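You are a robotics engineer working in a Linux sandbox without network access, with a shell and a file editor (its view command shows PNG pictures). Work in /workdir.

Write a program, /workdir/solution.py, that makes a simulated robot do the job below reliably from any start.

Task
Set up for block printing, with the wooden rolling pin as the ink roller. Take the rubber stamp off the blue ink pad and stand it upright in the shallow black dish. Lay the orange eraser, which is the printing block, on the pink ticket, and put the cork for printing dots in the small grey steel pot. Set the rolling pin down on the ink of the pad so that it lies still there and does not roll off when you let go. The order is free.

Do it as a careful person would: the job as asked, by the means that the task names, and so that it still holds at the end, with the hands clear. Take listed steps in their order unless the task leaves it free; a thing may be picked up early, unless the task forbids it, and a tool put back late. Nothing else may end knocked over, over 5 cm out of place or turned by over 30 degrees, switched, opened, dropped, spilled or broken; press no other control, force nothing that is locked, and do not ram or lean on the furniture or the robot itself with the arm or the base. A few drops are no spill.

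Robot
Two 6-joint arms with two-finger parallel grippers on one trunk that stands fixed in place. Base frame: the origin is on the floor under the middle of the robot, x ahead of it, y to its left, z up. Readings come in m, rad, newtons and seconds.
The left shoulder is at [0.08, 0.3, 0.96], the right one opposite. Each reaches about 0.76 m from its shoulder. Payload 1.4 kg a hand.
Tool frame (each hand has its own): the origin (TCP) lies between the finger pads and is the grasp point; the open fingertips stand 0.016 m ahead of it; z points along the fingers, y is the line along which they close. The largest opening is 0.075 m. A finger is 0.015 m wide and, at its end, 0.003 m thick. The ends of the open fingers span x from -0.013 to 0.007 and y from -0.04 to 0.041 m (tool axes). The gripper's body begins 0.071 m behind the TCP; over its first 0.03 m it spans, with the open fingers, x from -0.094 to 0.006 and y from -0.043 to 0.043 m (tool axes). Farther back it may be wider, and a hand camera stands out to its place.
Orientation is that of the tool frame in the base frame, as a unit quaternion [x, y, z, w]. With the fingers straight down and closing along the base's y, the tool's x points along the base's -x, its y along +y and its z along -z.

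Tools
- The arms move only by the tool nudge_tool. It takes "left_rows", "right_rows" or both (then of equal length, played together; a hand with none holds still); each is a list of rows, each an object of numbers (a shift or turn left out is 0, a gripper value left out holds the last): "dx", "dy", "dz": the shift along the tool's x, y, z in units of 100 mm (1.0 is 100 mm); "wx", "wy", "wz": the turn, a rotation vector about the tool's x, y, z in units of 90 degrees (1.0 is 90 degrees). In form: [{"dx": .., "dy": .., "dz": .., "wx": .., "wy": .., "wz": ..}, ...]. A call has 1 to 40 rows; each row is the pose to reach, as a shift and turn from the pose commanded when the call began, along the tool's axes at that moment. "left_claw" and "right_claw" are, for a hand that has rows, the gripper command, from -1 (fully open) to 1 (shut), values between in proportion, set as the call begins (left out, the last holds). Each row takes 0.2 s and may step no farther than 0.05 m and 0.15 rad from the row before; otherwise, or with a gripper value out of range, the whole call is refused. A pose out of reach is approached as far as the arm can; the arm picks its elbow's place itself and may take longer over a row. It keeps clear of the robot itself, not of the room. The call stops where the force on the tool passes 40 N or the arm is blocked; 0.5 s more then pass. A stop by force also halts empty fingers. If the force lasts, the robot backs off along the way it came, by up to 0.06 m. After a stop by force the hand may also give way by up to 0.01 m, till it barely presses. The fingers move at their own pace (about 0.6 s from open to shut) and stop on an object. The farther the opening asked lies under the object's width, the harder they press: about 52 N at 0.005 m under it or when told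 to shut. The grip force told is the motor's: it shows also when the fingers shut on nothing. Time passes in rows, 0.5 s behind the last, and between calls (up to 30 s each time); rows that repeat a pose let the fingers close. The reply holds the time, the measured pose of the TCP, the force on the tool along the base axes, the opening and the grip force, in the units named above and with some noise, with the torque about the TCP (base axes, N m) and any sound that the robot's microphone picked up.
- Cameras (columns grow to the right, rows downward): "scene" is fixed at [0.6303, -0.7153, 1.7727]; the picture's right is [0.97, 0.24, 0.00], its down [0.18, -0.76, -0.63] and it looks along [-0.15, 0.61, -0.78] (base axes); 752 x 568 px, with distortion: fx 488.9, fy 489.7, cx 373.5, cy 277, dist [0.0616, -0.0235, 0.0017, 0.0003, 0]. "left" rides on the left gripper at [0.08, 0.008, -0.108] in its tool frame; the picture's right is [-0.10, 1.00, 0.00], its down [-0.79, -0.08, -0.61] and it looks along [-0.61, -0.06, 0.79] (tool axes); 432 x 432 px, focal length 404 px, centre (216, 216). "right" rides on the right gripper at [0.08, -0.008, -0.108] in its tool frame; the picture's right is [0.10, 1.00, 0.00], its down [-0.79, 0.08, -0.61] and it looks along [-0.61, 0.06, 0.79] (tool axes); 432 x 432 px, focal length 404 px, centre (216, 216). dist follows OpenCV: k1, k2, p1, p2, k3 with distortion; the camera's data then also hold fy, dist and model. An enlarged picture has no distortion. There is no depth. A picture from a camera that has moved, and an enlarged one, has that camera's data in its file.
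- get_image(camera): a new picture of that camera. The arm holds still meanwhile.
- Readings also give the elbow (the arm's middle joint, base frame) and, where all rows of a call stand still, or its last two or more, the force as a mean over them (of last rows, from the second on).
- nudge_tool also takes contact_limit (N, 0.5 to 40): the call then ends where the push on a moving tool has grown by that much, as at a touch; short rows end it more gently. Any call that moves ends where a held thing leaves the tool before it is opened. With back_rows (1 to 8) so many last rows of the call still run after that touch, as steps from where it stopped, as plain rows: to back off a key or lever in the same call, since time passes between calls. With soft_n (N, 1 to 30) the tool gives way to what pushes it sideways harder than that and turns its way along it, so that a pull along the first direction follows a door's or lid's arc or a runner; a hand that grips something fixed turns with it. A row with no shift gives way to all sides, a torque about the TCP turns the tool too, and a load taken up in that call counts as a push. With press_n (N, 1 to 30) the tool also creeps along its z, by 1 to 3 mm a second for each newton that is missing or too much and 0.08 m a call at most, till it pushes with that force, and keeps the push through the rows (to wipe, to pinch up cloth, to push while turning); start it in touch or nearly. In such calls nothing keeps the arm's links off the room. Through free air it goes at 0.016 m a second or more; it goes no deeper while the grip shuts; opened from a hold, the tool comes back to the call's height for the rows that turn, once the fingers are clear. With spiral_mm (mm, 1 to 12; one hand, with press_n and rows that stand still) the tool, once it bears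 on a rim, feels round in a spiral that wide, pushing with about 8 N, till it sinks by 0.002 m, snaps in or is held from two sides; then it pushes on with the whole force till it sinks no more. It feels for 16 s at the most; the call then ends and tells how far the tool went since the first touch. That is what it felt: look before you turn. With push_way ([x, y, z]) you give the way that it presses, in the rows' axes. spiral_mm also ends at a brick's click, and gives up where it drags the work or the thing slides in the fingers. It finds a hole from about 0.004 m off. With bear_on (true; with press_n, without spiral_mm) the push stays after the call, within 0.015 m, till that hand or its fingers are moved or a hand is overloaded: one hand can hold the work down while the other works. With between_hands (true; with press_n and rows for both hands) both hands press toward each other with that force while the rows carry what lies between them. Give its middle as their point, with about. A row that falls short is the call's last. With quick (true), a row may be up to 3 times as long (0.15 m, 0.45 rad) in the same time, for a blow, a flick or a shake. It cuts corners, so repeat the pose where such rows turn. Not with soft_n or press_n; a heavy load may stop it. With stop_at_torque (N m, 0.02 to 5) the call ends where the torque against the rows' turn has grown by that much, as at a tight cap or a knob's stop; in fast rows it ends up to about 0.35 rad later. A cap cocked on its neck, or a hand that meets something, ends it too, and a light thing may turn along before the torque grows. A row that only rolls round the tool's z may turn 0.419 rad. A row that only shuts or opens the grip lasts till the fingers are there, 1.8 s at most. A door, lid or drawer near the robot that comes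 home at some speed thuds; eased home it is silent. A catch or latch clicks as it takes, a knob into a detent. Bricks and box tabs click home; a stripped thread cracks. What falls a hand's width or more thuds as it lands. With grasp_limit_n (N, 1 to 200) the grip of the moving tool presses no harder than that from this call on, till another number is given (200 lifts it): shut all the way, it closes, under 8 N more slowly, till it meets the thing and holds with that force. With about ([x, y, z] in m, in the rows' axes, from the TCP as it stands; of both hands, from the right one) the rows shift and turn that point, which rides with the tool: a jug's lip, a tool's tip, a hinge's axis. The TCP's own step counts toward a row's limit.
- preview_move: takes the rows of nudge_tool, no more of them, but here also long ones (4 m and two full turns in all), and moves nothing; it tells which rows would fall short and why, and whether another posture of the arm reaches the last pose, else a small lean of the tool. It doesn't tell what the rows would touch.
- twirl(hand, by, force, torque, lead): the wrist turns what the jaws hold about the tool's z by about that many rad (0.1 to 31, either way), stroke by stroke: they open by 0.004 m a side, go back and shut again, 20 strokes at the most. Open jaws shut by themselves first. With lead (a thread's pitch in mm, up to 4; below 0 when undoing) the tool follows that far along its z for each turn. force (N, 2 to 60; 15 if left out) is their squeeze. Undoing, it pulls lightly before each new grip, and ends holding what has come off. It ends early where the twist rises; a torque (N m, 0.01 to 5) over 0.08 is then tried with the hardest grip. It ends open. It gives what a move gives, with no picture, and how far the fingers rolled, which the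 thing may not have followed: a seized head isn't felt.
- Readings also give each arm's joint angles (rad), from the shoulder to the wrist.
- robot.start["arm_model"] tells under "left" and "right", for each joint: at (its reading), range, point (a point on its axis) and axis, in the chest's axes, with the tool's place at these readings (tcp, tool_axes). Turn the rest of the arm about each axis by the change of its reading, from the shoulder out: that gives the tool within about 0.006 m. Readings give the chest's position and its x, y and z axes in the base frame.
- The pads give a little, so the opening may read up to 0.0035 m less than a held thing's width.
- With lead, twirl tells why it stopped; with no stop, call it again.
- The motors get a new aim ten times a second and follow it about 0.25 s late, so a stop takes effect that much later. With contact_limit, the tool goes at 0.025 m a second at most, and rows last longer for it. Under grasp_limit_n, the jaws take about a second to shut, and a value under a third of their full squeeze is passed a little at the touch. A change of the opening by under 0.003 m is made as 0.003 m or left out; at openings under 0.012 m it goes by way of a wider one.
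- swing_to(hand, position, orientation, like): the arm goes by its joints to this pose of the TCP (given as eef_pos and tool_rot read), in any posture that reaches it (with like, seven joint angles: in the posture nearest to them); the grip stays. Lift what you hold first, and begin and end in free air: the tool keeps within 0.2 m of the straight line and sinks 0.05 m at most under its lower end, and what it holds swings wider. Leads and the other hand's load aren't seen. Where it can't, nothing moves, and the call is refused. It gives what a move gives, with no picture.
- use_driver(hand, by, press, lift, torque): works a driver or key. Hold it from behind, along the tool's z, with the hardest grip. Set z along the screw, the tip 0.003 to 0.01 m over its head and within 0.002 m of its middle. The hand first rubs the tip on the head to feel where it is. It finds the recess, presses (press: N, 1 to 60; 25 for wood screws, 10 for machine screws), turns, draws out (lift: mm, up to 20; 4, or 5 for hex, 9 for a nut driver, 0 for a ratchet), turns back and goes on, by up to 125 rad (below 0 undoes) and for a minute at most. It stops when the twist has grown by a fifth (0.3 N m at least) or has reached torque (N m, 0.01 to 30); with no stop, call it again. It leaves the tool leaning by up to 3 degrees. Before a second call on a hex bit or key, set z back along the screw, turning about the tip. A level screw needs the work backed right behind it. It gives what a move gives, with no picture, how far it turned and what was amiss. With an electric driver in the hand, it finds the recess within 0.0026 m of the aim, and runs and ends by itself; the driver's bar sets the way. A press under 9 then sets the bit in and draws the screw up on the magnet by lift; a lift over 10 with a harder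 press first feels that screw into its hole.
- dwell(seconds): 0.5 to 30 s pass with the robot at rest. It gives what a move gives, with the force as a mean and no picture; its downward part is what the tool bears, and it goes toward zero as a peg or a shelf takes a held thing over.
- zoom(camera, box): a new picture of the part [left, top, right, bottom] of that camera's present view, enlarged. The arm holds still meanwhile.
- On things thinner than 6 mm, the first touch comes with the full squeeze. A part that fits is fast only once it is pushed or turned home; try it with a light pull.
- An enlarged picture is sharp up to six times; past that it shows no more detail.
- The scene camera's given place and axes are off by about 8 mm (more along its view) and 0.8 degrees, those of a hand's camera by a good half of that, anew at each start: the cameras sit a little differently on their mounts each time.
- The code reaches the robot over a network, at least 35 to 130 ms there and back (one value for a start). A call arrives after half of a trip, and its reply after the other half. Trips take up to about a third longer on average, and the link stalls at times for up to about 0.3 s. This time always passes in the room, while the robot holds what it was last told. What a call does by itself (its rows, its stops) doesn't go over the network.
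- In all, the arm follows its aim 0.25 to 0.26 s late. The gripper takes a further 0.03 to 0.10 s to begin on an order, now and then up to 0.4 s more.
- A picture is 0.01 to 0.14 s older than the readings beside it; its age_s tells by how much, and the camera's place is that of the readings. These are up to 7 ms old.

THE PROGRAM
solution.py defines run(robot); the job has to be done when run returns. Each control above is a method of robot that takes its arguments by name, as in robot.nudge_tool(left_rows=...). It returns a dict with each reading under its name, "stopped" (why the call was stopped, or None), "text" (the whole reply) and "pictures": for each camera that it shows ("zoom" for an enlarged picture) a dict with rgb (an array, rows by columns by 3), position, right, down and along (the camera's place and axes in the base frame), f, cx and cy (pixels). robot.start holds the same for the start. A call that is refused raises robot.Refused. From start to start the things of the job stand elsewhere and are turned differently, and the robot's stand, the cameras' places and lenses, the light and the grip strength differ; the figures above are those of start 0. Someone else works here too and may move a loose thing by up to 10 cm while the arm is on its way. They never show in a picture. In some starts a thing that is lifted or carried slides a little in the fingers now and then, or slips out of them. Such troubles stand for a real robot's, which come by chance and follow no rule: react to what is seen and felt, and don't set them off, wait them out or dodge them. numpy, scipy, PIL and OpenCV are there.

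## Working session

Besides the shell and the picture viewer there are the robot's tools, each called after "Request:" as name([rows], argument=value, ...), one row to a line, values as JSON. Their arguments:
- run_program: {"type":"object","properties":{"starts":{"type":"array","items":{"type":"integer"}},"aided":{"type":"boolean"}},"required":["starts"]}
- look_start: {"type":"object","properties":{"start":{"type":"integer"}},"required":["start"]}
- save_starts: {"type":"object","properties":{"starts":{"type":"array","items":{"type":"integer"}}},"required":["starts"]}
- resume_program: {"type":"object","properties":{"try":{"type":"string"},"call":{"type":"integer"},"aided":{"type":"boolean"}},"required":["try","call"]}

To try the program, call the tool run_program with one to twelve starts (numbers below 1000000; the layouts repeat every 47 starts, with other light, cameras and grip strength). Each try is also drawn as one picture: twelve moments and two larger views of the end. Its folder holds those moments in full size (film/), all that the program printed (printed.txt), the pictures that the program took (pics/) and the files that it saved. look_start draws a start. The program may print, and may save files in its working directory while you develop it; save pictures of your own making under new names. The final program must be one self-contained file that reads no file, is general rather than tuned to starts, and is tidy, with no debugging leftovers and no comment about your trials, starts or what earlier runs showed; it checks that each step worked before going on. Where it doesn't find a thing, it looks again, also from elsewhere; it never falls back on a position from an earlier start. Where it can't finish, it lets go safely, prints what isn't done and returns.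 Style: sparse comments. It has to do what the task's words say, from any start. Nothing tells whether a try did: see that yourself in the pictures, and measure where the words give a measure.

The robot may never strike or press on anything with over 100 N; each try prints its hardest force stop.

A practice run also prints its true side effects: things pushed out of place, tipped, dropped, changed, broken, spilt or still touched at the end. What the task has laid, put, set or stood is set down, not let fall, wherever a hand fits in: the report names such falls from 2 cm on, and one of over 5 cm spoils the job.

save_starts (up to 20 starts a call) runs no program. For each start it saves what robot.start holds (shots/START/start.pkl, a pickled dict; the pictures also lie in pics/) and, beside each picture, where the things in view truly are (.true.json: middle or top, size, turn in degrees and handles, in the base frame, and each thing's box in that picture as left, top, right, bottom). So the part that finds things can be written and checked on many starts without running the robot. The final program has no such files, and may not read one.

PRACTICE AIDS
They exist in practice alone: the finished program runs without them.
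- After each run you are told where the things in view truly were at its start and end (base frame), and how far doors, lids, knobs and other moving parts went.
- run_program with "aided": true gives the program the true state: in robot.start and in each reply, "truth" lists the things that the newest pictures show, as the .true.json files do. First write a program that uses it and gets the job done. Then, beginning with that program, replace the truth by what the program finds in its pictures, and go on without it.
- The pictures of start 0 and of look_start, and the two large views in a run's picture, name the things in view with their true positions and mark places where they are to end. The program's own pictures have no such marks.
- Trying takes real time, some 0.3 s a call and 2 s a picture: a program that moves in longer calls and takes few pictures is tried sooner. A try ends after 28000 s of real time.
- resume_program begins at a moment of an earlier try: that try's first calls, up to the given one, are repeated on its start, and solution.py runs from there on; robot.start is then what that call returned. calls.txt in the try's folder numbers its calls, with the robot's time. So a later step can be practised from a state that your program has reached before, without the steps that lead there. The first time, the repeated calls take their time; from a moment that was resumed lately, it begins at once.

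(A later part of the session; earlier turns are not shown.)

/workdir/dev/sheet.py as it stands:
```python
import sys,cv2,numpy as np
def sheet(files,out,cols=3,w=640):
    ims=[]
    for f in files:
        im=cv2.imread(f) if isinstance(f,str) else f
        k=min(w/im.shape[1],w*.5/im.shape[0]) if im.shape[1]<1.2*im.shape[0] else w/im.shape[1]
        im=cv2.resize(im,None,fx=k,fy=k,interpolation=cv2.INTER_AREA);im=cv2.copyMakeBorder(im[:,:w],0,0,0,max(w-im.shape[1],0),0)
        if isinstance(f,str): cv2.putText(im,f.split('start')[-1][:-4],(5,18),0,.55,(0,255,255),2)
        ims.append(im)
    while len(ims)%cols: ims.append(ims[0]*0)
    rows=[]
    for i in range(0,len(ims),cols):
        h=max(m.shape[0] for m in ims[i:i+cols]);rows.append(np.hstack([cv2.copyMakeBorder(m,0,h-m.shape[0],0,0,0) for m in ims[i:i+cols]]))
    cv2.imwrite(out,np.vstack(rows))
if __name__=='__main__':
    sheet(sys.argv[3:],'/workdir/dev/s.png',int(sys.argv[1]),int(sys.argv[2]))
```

```bash
cd /workdir; sed -n '/TAKE pin/,$p' runs/013_start107/trace.txt | cut -c1-210 | head -40; for s in 111 112; do grep -B2 'PRINT' runs/013_start$s/trace.txt | cut -c1-170; done; for s in 101 102 103 105 106 108 111 112; do sed -n '/TAKE pin/,$p' runs/013_start$s/trace.txt | grep -E 'pressed|grip (6|7)[0-9] |slid' | tail -n +2 | cut -d' ' -f3- | tr '\n' ' ' | sed 's/  */ /g; s/-> [0-9.]* shift//g'; echo; done
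```

```text
323s #166 TAKE pin right 0.1/1.0 h-92 l0 t-15 [ 429.4 -253.1  940.5] gap 75
325s #167   grip 75 -> 74.89999999999999 shift [0. 0. 0.]
337s #171   reg 74 [ 1.5  0.8 -0.1 -0.  -0.1  0.1]
337s #172   see tic 0.97/0.3 pad 0.79/1.1 dis 0.76/0.6 pot 0.78/1.0 pin 0.62/1.0>0.63 sta 0.67/0.5 era 0.93/0.6 moved 3 
344s #175   reg 40 [ 1.5  0.7 -0.3  0.1 -0.2  0. ]
344s #176   see tic 0.96/0.3 pad 0.79/1.1 dis 0.76/0.6 pot 0.78/1.0 pin 0.60/0.9 sta 0.67/0.5 era 0.90/0.7 moved 0 
351s #180   down h-92 l0 t-15 stop 0 at [-1.1  0.6 -1.1]
353s #181   grip 0 -> 55.1 shift [ 0.5 -0.   0.1]
353s #181   gripped gap 0.0551 hold [-4.3  0.   0.9]
356s #182 STOPPED stopped in row 11 (right hand): the held thing left the tool; the commanded pose is now the measured one
359s #184 PRINT the pin has slipped out
371s #191   see tic 0.97/1.0>0.97 pad 0.80/1.0>0.82 dis 0.72/1.0>0.72 pot 0.80/1.0>0.81 pin 0.63/1.0>0.63 sta 0.73/0.8>0.71 era 0.89/1.0>0.92 moved 0 
371s #191 TAKE pin right 0.1/1.0 h-93 l0 t-15 [ 411.6 -256.7  940.5] gap 75
378s #192   grip 75 -> 74.5 shift [-0.5  0.   0.1]
390s #196   reg 85 [ 1.2  1.   0.5  0.  -0.1  0.2]
390s #197   see tic 0.97/0.3 pad 0.79/1.1 dis 0.75/0.6 pot 0.78/1.0 pin 0.64/1.0>0.64 sta 0.72/0.4 era 0.92/0.3 moved 1 
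396s #200   reg 35 [ 1.1  0.6  0.2  0.1 -0.1  0. ]
396s #201   see tic 0.97/0.3 pad 0.82/1.0 dis 0.76/0.6 pot 0.78/1.0 pin 0.58/0.9 sta 0.70/0.4 era 0.79/0.3 moved 0 
401s #203   down h-93 l0 t-15 stop 0 at [-0.3 -0.3  0.2]
403s #204   grip 0 -> 55.4 shift [0. 0. 0.]
403s #204   gripped gap 0.0554 hold [-3.7  0.   2.3]
408s #206 PUT onto_goal
412s #208   reg 71 [ 0.2  1.4 -1.6  0.2  0.   0. ]
412s #209   see pin 0.60/0.6>0.63 tic 0.96/0.6 pad 0.81/0.9>0.83 dis 0.74/0.6 pot 0.77/0.4 sta 0.79/0.1 era 0.91/1.0 moved 0 
422s #214   reg 36 [ 0.1  1.7 -0.9  0.2 -0.  -0. ]
422s #215   see pin 0.51/0.6>0.62 tic 0.96/0.6 pad 0.68/0.9 dis 0.75/0.4 pot 0.67/0.4 sta 0.94/0.1 era 0.91/1.0 moved 0 
422s #215   slid [ 2.2 -0.   0.   0.  -2.2 -0. ]
430s #220   down h-105 l10 t-15 stop 7 at [-1.7 -0.   5.2]
432s #221   pressed at [0.2 0.1 3.8] aim -2 F [-6.6, 1.2, -5.9]
433s #222   grip 61 -> 61.6 shift [ 7.7  3.8 10.3]
437s #224   grip 75 -> 74.5 shift [0.1 0.4 0.5]
455s #233   see tic 0.97/1.0>0.97 pad 0.84/0.6>0.82 dis 0.77/0.8>0.76 pot 0.80/1.0>0.81 pin 0.57/1.0>0.58 sta 0.75/0.8>0.71 era 0.92/1.0>0.92 moved 0 
267s #131   reg 282 [ 0.4  0.5 -1.6  0.1  0.1  0.3]
267s #132   see tic 0.87/0.8 pad 0.82/0.1 pot 0.87/1.0 era 0.09/1.1>0.84 moved 79 
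267s #132 PRINT something has been moved
130s #52   reg 433 [-0.4 -0.4 -0.4 -0.   0.1 -0. ]
130s #53   see tic 0.96/0.6 pad 0.73/1.2 dis 0.77/0.5 pot 0.76/0.8 pin 0.63/0.9 sta 0.51/1.4>0.61 era 0.90/1.0 cor 0.52/1.0 moved 17 
130s #53 PRINT something has been moved
--
295s #142   reg 708 [-0.1  0.7 -0.5  0.   0.2  0.2]
295s #143   see tic 0.98/1.0 pad 0.85/0.9 dis 0.77/0.4 pot 0.83/0.6 pin 0.64/0.6 sta 0.60/0.1 era 0.04/1.0>0.69 moved 76 
295s #143 PRINT something has been moved
 pressed at [0.9 0.4 1.6] aim -2 F [-0.4, 0.0, -3.8] grip 61  [ 3.9 4. 11.2] grip 75  [-0. 0.6 0.4] 
 slid [ 2.5 -0. 11.5 0. 1.7 -0. ] pressed at [ 0.5 -1. -0. ] aim -5 F [8.1, 2.2, 0.8] grip 61  [3.8 2.8 6.1] grip 75  [0.6 0.6 2. ] 
 slid [-4.1 -0. -3.2 -0. -2.5 -0. ] pressed at [0.5 0.9 6.4] aim -2 F [2.9, 0.7, 0.3] grip 61  [5.3 3.7 1.9] grip 75  [2.5 0.6 0.4] 
 pressed at [-0.2 0.3 0.4] aim -5 F [4.4, 0.3, -1.1] grip 61  [ 0. -0.2 -0.7] grip 75  [-0.4 0.1 -0. ] 
 pressed at [ 0.7 -0.3 1.5] aim -2 F [5.6, 1.8, 1.4] grip 61  [3.7 5.5 4.8] grip 75  [2. 0.5 2.8] 
 pressed at [ 0.5 0. -0.1] aim -5 F [7.0, 0.6, 0.9] grip 62  [2. 0.8 2.2] grip 75  [3.1 1.5 3.5] 
 pressed at [ 0.3 -0.4 3.3] aim -2 F [-6.0, -4.2, -5.4] grip 62  [8.1 5.3 9.4] grip 75  [-0.2 0.8 0.6] 
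 slid [ 2.2 0. 0.3 -0. -3.4 0. ] pressed at [-0.1 0.5 4.7] aim -2 F [-3.3, -0.5, -1.7] grip 61  [4.9 3.8 3.6] grip 75  [1.9 1. 1.3] 
```

```bash
cd /workdir; ls runs/013_start112/see* | head -5; grep ' see ' runs/013_start112/trace.txt | head -5 | cut -c1-200; python3 dev/sheet.py 2 900 $(ls runs/013_start112/see* | sed -n 2,5p) shots/26/pics/000_scene.png shots/45/pics/000_scene.png
```

```text
runs/013_start112/see010.jpg
runs/013_start112/see048.jpg
runs/013_start112/see053.jpg
runs/013_start112/see059.jpg
runs/013_start112/see064.jpg
19s #10   see tic 0.95/1.0>0.95 pad 0.70/1.0>0.71 dis 0.77/1.0>0.77 pot 0.77/1.0>0.77 pin 0.68/1.0>0.68 sta 0.66/1.0>0.66 era 0.90/1.0>0.90 cor 0.49/1.0>0.57 moved 0 
115s #48   see tic 0.96/1.0>0.96 pad 0.72/1.0>0.72 dis 0.72/1.0>0.72 pot 0.78/1.0>0.78 pin 0.64/1.0>0.64 sta 0.65/1.0>0.68 era 0.91/1.0>0.91 cor 0.47/1.0>0.55 moved 0 
130s #53   see tic 0.96/0.6 pad 0.73/1.2 dis 0.77/0.5 pot 0.76/0.8 pin 0.63/0.9 sta 0.51/1.4>0.61 era 0.90/1.0 cor 0.52/1.0 moved 17 
141s #59   see tic 0.96/1.0>0.96 pad 0.80/0.9>0.80 dis 0.72/1.0>0.72 pot 0.78/1.0>0.78 pin 0.64/1.0>0.64 sta 0.67/1.0>0.68 era 0.91/1.0>0.91 cor 0.55/1.0>0.55 moved 0 
154s #64   see tic 0.97/0.6 pad 0.71/1.1 dis 0.73/0.4 pot 0.74/1.0 pin 0.60/0.8 sta 0.58/1.3>0.56 era 0.91/1.0 cor 0.55/1.0 moved 1 
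```

View /workdir/dev/s.png

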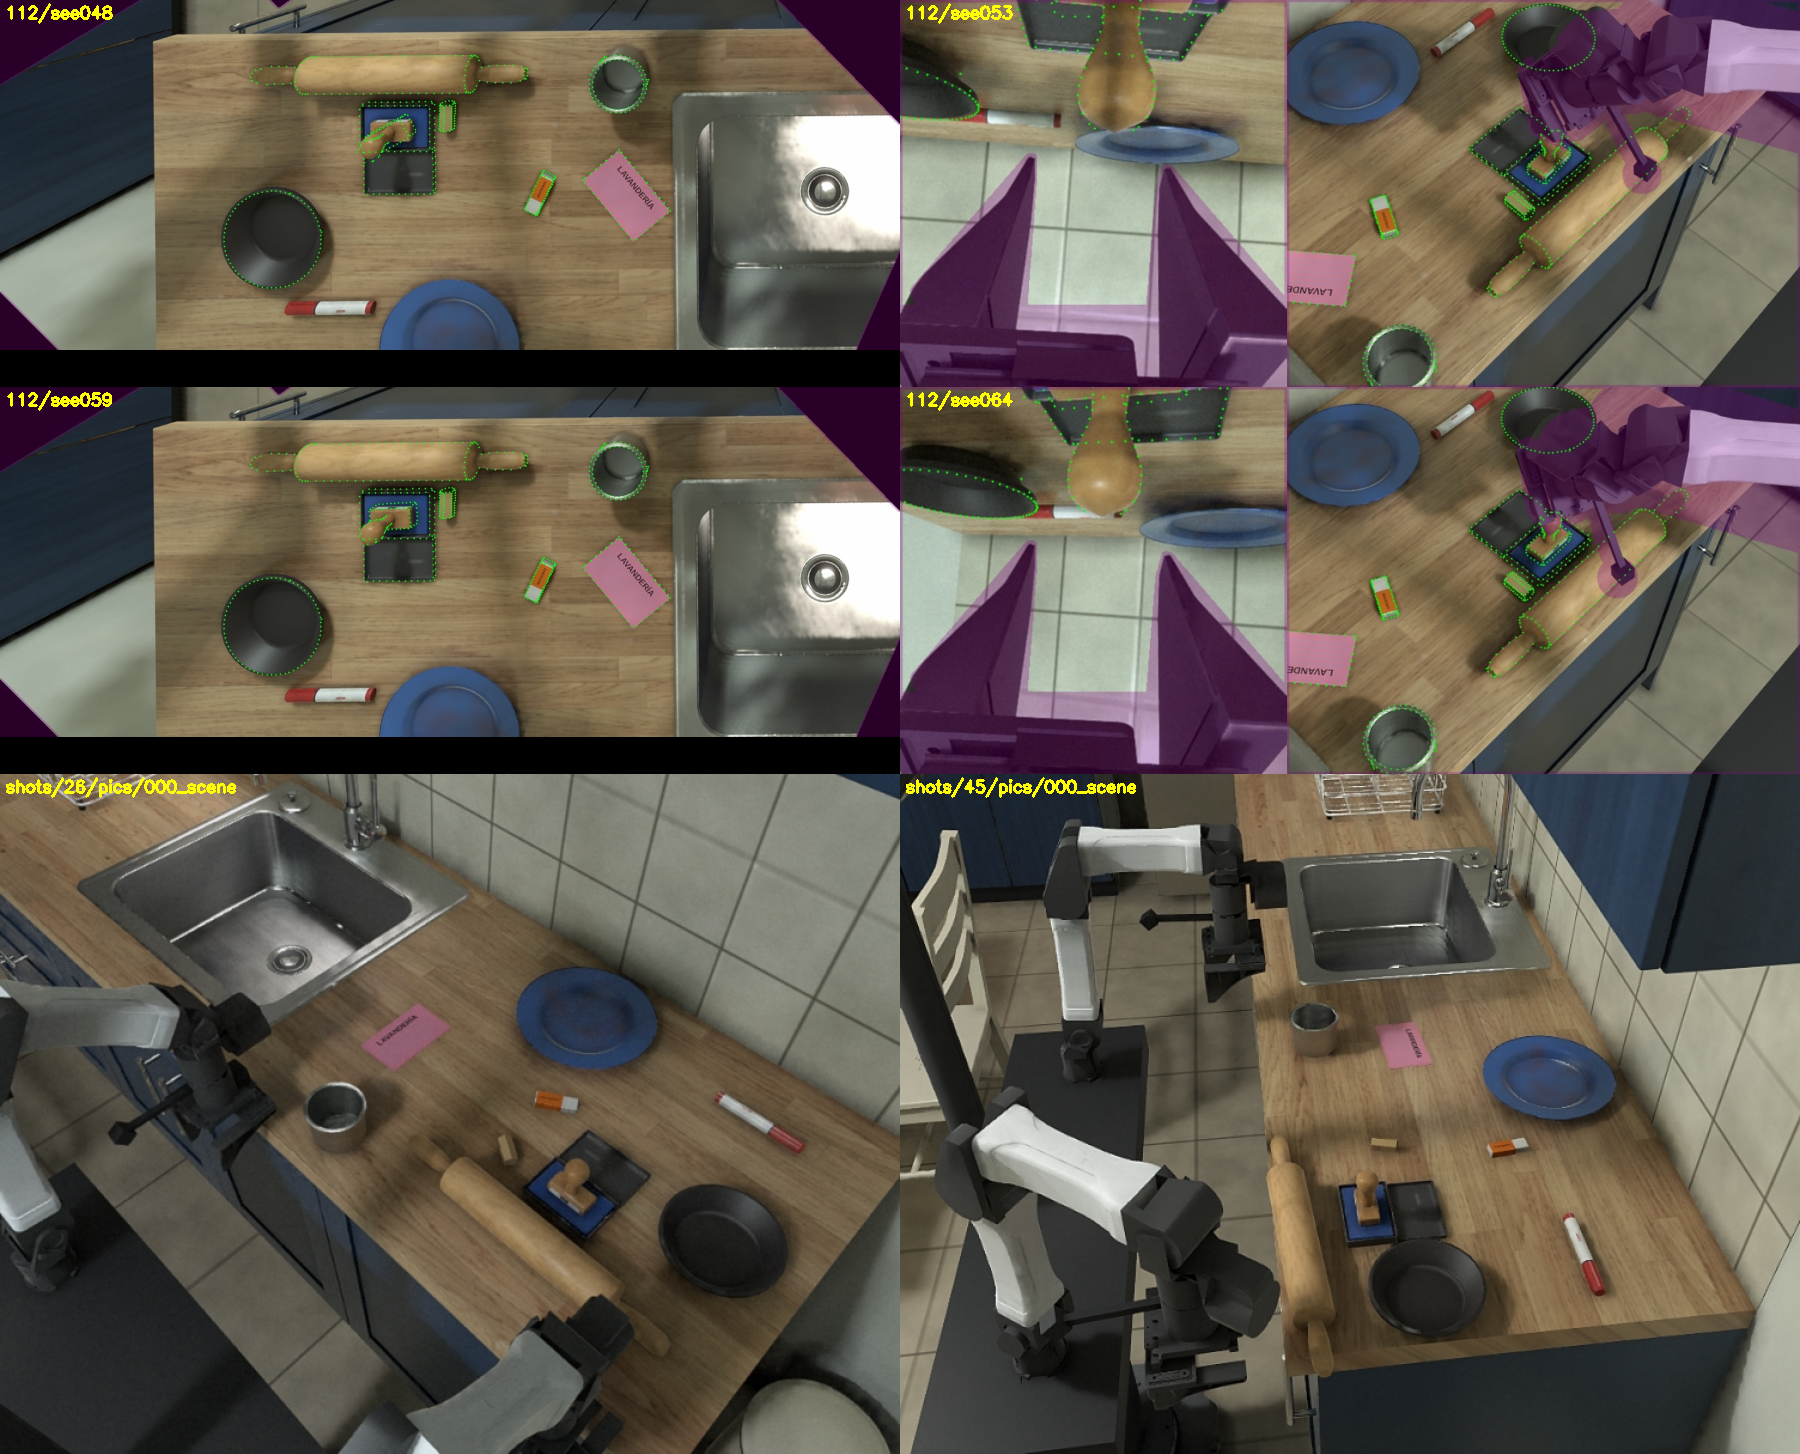

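```bash
cd /workdir && wc -l src/*.py dev/*.py && cat src/a_geom.py src/b_shapes.py
```

```text
    96 src/a_geom.py
   211 src/b_shapes.py
   274 src/c_vision.py
    63 src/d_kin.py
   114 src/e_grain.py
   144 src/f_arm.py
   249 src/g_plan.py
   161 src/h_scene.py
   238 src/i_job.py
    47 dev/ba.py
    43 dev/ba2.py
    66 dev/base.py
    33 dev/e1.py
     3 dev/ed.py
    14 dev/fing.py
    35 dev/fing2.py
    17 dev/fr.py
    67 dev/hook.py
    41 dev/kin.py
    22 dev/load.py
    12 dev/mont.py
    13 dev/mos.py
    21 dev/p1.py
    31 dev/p2.py
    15 dev/p3.py
    27 dev/reach.py
    27 dev/rect.py
   113 dev/reg.py
    15 dev/replay.py
    30 dev/shape.py
    16 dev/sheet.py
    32 dev/tcal.py
    20 dev/tcol.py
    30 dev/tfind.py
    14 dev/tlag.py
    41 dev/tmodel.py
    48 dev/tmodel2.py
    10 dev/tpin.py
    36 dev/tplan.py
    18 dev/tpot.py
    16 dev/tpot2.py
    22 dev/tsee.py
     9 dev/tsee2.py
    26 dev/ttrue.py
  2580 total
"""Sets up for block printing: stamp into the dish, cork into the pot, eraser onto the
ticket, rolling pin onto the ink pad.

The scene camera gives a map of the counter. Matching the wood grain in the hand
cameras' pictures to that map calibrates both arms and all cameras. The things are
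found by fitting their outlines, and each grip and release is planned for reach and
clearance and checked by sight.
"""
from collections import namedtuple

import cv2
import numpy as np
from scipy.optimize import least_squares
from scipy.spatial.transform import Rotation

COUNTER = 0.91
SIDES = ("left", "right")
EX, EY, UP = np.eye(3)
DOWN = np.diag([-1.0, 1.0, -1.0])
OPEN = 0.075
DEG = np.pi / 180


class Trouble(Exception):
    """A step did not work out; the things have to be looked at afresh."""


def turn(vector):
    return Rotation.from_rotvec(vector).as_matrix()


def about(axis, angle):
    return turn(np.multiply.outer(np.asarray(angle, float), axis))


def rotvec(matrix):
    return Rotation.from_matrix(matrix).as_rotvec()


def length(v):
    return np.linalg.norm(v, axis=-1)


def unit(v):
    return v / (length(v)[..., None] + 1e-12)


def wrap(angle):
    return (angle + np.pi) % (2 * np.pi) - np.pi


def grid(*axes):
    return np.stack(np.meshgrid(*axes, indexing="ij"), -1).reshape(-1, len(axes))


def span(limit, step):
    n = int(round(limit / step))
    return step * np.arange(-n, n + 1)


class Pose:
    """A rigid placement, or an array of them."""

    def __init__(self, p=(0, 0, 0), R=np.eye(3)):
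        self.p, self.R = np.asarray(p, float), np.asarray(R, float)

    def __mul__(self, other):
        return Pose(self.p + (self.R @ other.p[..., None])[..., 0], self.R @ other.R)

    def __getitem__(self, i):
        return Pose(self.p[i], self.R[i])

    def inverse(self):
        R = np.swapaxes(self.R, -1, -2)
        return Pose(-(R @ self.p[..., None])[..., 0], R)

    def apply(self, points):
        return self.p[..., None, :] + points @ np.swapaxes(self.R, -1, -2)

    def local(self, points):
        return (points - self.p) @ self.R

    def moved(self, twist):
        return Pose(self.p + twist[:3], turn(twist[3:]) @ self.R)

    def twist_to(self, other):
        return np.concatenate([other.p - self.p, rotvec(other.R @ np.swapaxes(self.R, -1, -2))], -1)

    def shifted(self, by):
        return Pose(self.p + by, self.R)

    @property
    def yaw(self):
        return np.arctan2(self.R[..., 1, 0], self.R[..., 0, 0])


class Prism:
    """A convex (y, z) polygon drawn out along x."""

    def __init__(self, polygon, half, step):
        a = np.array(polygon, float)
        d = np.roll(a, -1, 0) - a
        sides = np.c_[np.zeros(len(a)), unit(d[:, ::-1] * [1, -1])]
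        self.normals = np.vstack([sides, EX, -EX])
        self.levels = np.r_[(sides[:, 1:] * a).sum(1), half, half]
        rows = []
        for i, corner in enumerate(a):
            edges = [(np.r_[-half, corner], 2 * half * EX, sides[i - 1])]
            edges += [(np.r_[s * half, corner], np.r_[0, d[i]], s * EX) for s in (-1, 1)]
            for start, run, face in edges:
                n = max(1, int(length(run) / step))
                rows += [(start + run * (k + 0.5) / n, unit(run), sides[i], face) for k in range(n)]
        self.points, self.tangents, self.first, self.second = map(np.array, zip(*rows))
        self.skin = np.vstack([self.points] + [np.c_[np.full(len(a), x), a] for x in (-half, half)])

    def distance(self, points):
        return (points @ self.normals.T - self.levels).max(-1)

    def outline(self, eye):
        ray = unit(eye[..., None, :] - self.points)
        a, b = (ray * self.first).sum(-1), (ray * self.second).sum(-1)
        weight = (np.maximum(a, b) > 0.03) * np.where(np.minimum(a, b) < 0.1, 1.0, 0.4)
        return np.broadcast_to(self.points, ray.shape), np.cross(ray, self.tangents), weight


def box(half_x, y0, y1, z0, z1, step):
    return Prism([(y0, z0), (y1, z0), (y1, z1), (y0, z1)], half_x, step)


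class Lathe:
    """A (radius, height) profile in mm, turned about an axis."""

    CELL, MARGIN = 0.0005, 0.06

    def __init__(self, profile, axis, step, flanks, rings):
        profile = np.array(profile) / 1000
        self.axis, self.u, self.v = axis, EY, np.cross(axis, EY)
        self.low = profile[:, 1].min() - self.MARGIN
        cells = (profile - [0, self.low]) / self.CELL
        size = (cells.max(0) + self.MARGIN / self.CELL).astype(int)
        solid = cv2.fillPoly(np.zeros(size[::-1], np.uint8), [np.round(cells).astype(np.int32)], 1)
        depth = lambda m: cv2.distanceTransform(m, cv2.DIST_L2, cv2.DIST_MASK_PRECISE)
        self.table = (depth(1 - solid) - np.maximum(depth(solid) - 1, 0)) * self.CELL
        rows = []
        for i in flanks:
            run = profile[i + 1] - profile[i]
            n = max(1, int(length(run) / step))
            rows += [np.r_[profile[i] + run * (k + 0.5) / n, unit(run[::-1] * [1, -1])] for k in range(n)]
        self.flank = np.array(rows).T
        rows = []
        for i in rings:
            n = max(8, int(2 * np.pi * profile[i, 0] / min(step, 0.007)))
            rows += [(*profile[i], 2 * np.pi * k / n) for k in range(n)]
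        r, h, angle = np.array(rows).reshape(-1, 3).T
        self.ring, self.tangents = self.place(r, h, angle), self.place(1.0, 0.0, angle + np.pi / 2)
        r, h = np.vstack([profile, self.flank[:2].T]).T
        self.skin = self.place(r, h, np.arange(12)[:, None] * 30 * DEG).reshape(-1, 3)

    def place(self, r, h, angle):
        parts = r * np.cos(angle), r * np.sin(angle), h + 0 * angle
        return np.stack(parts, -1) @ np.array([self.u, self.v, self.axis])

    def distance(self, points):
        r, h = np.hypot(points @ self.u, points @ self.v), points @ self.axis - self.low
        rows, columns = self.table.shape
        return self.table[np.clip(h / self.CELL + 0.5, 0, rows - 1).astype(int),
                          np.minimum(r / self.CELL + 0.5, columns - 1).astype(int)]

    def outline(self, eye):
        r, h, nr, nh = self.flank
        a, b, c = ((eye @ e)[..., None] for e in (self.u, self.v, self.axis))
        cosine = (nr * r + nh * (h - c)) / (nr * np.hypot(a, b) + 1e-9)
        angles = [np.arctan2(b, a) + s * np.arccos(np.clip(cosine, -1, 1)) for s in (-1, 1)]
        ray = unit(eye[..., None, :] - self.ring)
        points = [self.place(r, h, t) for t in angles] + [np.broadcast_to(self.ring, ray.shape)]
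        normals = [self.place(nr, nh, t) for t in angles] + [np.cross(ray, self.tangents)]
        weights = [1.0 * (abs(cosine) < 1)] * 2 + [np.ones(ray.shape[:-1])]
        return np.concatenate(points, -2), np.concatenate(normals, -2), np.concatenate(weights, -1)


class Wire:
    """A line of edges, through corners in mm, with no body."""

    def __init__(self, corners, step):
        corners = np.array(corners) / 1000
        rows = []
        for start, run in zip(corners, np.diff(corners, axis=0)):
            n = max(1, int(length(run) / step))
            rows += [(start + run * (k + 0.5) / n, unit(run)) for k in range(n)]
        self.skin, self.tangents = map(np.array, zip(*rows))

    def distance(self, points):
        return np.ones(points.shape[:-1])

    def outline(self, eye):
        return self.skin, np.cross(unit(eye - self.skin), self.tangents), np.ones(len(self.skin))


class Thing:
    """A known shape with its colours, its ways of resting and, once found, its pose."""

    def __init__(self, name, parts, paint, period, rests=None):
        self.name, self.parts, self.period = name, parts, period
        self.paint = [(colour, weight, np.array(points) / 1000) for colour, weight, points in paint]
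        self.skin = np.vstack([part.skin for part in parts])
        self.radius = length(self.skin).max()
        self.rests = [Pose(-UP * (self.skin @ R.T)[:, 2].min(), R) for R in rests or [np.eye(3)]]
        self.tan = any(colour in ("tan", "brown") for colour, _, _ in paint)
        self.pose, self.score, self.last_seen = None, 0.0, np.array([0.7, 0, COUNTER])

    def distance(self, points, pose=None):
        local = (pose or self.pose).local(points)
        return np.minimum.reduce([part.distance(local) for part in self.parts])

    def apart(self, pose):
        """How far the thing's surface lies from where it would be in another pose."""
        return max(self.distance(pose.apply(self.skin)).max(), length(pose.p - self.pose.p))

    def shift_from(self, pose):
        """The smallest slide on the counter that takes the thing from a pose to where it lies."""
        angle = (self.pose.yaw - pose.yaw + np.pi / 2) % np.pi - np.pi / 2 if self.period else 0
        return Pose(self.pose.p, about(UP, angle)) * Pose(-pose.p)

    def outline(self, pose, eye):
        """Points on the edges seen from the eye, the edges' normals, and weights."""
        local = (pose.inverse() * Pose(eye)).p
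        points, normals, weights = zip(*(part.outline(local) for part in self.parts))
        normals = np.concatenate(normals, -2) @ np.swapaxes(pose.R, -1, -2)
        return pose.apply(np.concatenate(points, -2)), normals, np.concatenate(weights, -1)


def circle(radius, z, count=8):
    angle = 2 * np.pi * np.arange(count) / count
    return np.c_[radius * np.cos(angle), radius * np.sin(angle), np.full(count, z)]


def make_things():
    knob = [(0, 20), (7.8, 20), (7, 31), (8.5, 39), (11.5, 47), (14.3, 55), (15.5, 62), (14.6, 68),
            (11.8, 73), (7, 76.8), (0, 78)]
    half_pin = [(0, 210), (8, 210), (12.8, 194), (12.8, 158), (9.5, 134), (9.5, 130), (24.5, 130), (27.5, 127)]
    pin = [(r, -h) for r, h in half_pin] + half_pin[::-1]
    dish = [(0, 0), (54, 0), (72, 27), (75, 28), (75, 31.5), (71, 32), (52, 7), (0, 7)]
    pot = [(0, 0), (35, 0), (39.5, 4), (40, 60), (42.8, 63), (40, 66), (37.5, 64.5), (36, 60), (36, 3), (0, 3)]
    hexagon = circle(0.011, 0, 6)[:, :2]
    things = [
        Thing("ticket", [box(0.0635, -0.038, 0.038, 0, 0.0012, 0.01)],
              [("pink", 1, grid([-57, 0, 57], [-32, 0, 32], [1]))], np.pi),
        Thing("pad", [box(0.055, -0.036, 0.036, 0, 0.0155, 0.01), box(0.055, 0.037, 0.108, 0, 0.006, 0.01)],
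              [("blue", 0.6, grid([-42, -20, 20, 42], [-23, 23], [14])),
               ("dark", 0.4, grid([-45, 0, 45], [55, 98], [3]))], 2 * np.pi),
        Thing("dish", [Lathe(dish, UP, 0.012, [1], [4])],
              [("dark", 1, np.vstack([circle(68, 30, 12), circle(35, 25)])),
               ("dark", -0.5, circle(100, 15, 12))], 0),
        Thing("pot", [Lathe(pot, UP, 0.007, [2], [4, 6])],
              [("grey", 0.6, circle(40, 66, 12)), ("shade", 0.5, circle(22, 65)),
               ("grey", -0.4, circle(54, 65)), ("dark", -0.2, circle(40, 66, 12))], 0),
        Thing("pin", [Lathe(pin, EX, 0.012, [1, 2, 3, 7, 11, 12, 13], [1, 7, 8, 14])],
              [("tan", 1.2, np.vstack([grid(span(110, 44), [-15, 15], [0]), grid([-190, -160, 160, 190], [0], [0])])),
               ("wood", 0.45, grid([-190, -110, -55, 0, 55, 110, 190], [0], [0])),
               ("tan", -0.9, np.vstack([grid(span(110, 44), [-50, 50], [0]), grid([-170, 170], [-30, 30], [0])]))], np.pi),
        Thing("stamp", [box(0.031, -0.016, 0.016, 0, 0.020, 0.006), Lathe(knob, UP, 0.003, range(1, 10), [])],
              [("brown", 1, np.vstack([circle(7, 62, 4), [(0, 0, 35)], grid([-22, 22], [-8, 8], [15])])),
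               ("brown", -0.5, np.vstack([circle(28, 62, 6), circle(48, 10, 6)]))], np.pi),
        Thing("eraser", [box(0.031, -0.011, 0.011, -0.006, 0.006, 0.004)],
              [("orange", 0.7, grid([-25, -12, 2], [-6, 6], [6])),
               ("grey", 0.3, grid([16, 25], [-6, 6], [6]))], 2 * np.pi),
        Thing("cork", [Prism(hexagon, 0.02, 0.004)],
              [("tan", 1, grid([-15, 0, 15], [-5, 5], [0])),
               ("tan", -0.6, np.vstack([grid([-12, 12], [-24, 24], [0]), grid([-33, 33], [0], [0])]))], np.pi,
              [np.eye(3), about(EX, 30 * DEG)]),
    ]
    return {thing.name: thing for thing in things}


FINGER_EDGE = np.array([(-33, 38.7, -13), (-14, 37.65, 8), (-6, 37.5, 16), (5.7, 37.25, 16), (6.3, 39.9, 15.7),
                        (10.4, 42.3, -16), (12.2, 46.25, -30)])
FINGER_PLATE = np.array([(6.5, 16, 2.5), (-6, 16, 2.5), (-21, 0, 3.5), (-47, -28, 9), (-100, -57, 18),
                         (17, -60, 18), (12.2, -30, 9), (10.4, -16, 5)]) / 1000  # x, z, thickness


def finger_corners(gap, side):
    x, z, thick = FINGER_PLATE.T
    return np.vstack([np.c_[x, side * (gap / 2 + share * thick), z] for share in (0, 1)])


def hand_balls():
    """Balls that fill the shut hand: centres, radii, and how each moves as the fingers open."""
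    finger = [(5.3, 14.8, 1.2), (-5, 14.8, 1.2), (6, 7, 1.6), (-12, 8, 1.6), (7, -1, 1.8), (-19, 0, 1.8),
              (7.5, -9, 2.2), (-26, -7, 2.2), (8, -16, 2.5), (-33, -15, 3), (8, -24, 3.6), (-39, -22, 3.6),
              (8, -32, 4.6), (-45, -30, 4.6), (-12, -14, 2.5), (-18, -30, 4.6), (8, -44, 6.5), (-62, -42, 6.5),
              (-28, -45, 6.5), (8, -58, 9), (-88, -58, 9), (-40, -60, 9)]
    balls = [(x, side * r, z, r, side * 500) for x, z, r in finger for side in (-1, 1)]
    balls += [(x, y, -86, 17, 0) for x in (-79, -44, -9) for y in (-34, 0, 34)]
    balls += [(-44, 0, z, 36, 0) for z in (-120, -155, -190)]
    balls += [(x, 0, -120, r, 0) for x, r in ((10, 10), (35, 10), (60, 10), (89, 21))]
    balls = np.array(balls) / 1000
    return balls[:, :3], balls[:, 3], balls[:, 4:] * EY


BALLS, RADII, SPREAD = hand_balls()
IN_FINGER = SPREAD[:, 1] != 0


def hand_points(tools, gap):
    return tools.apply(BALLS + SPREAD * np.asarray(gap)[..., None, None])
```

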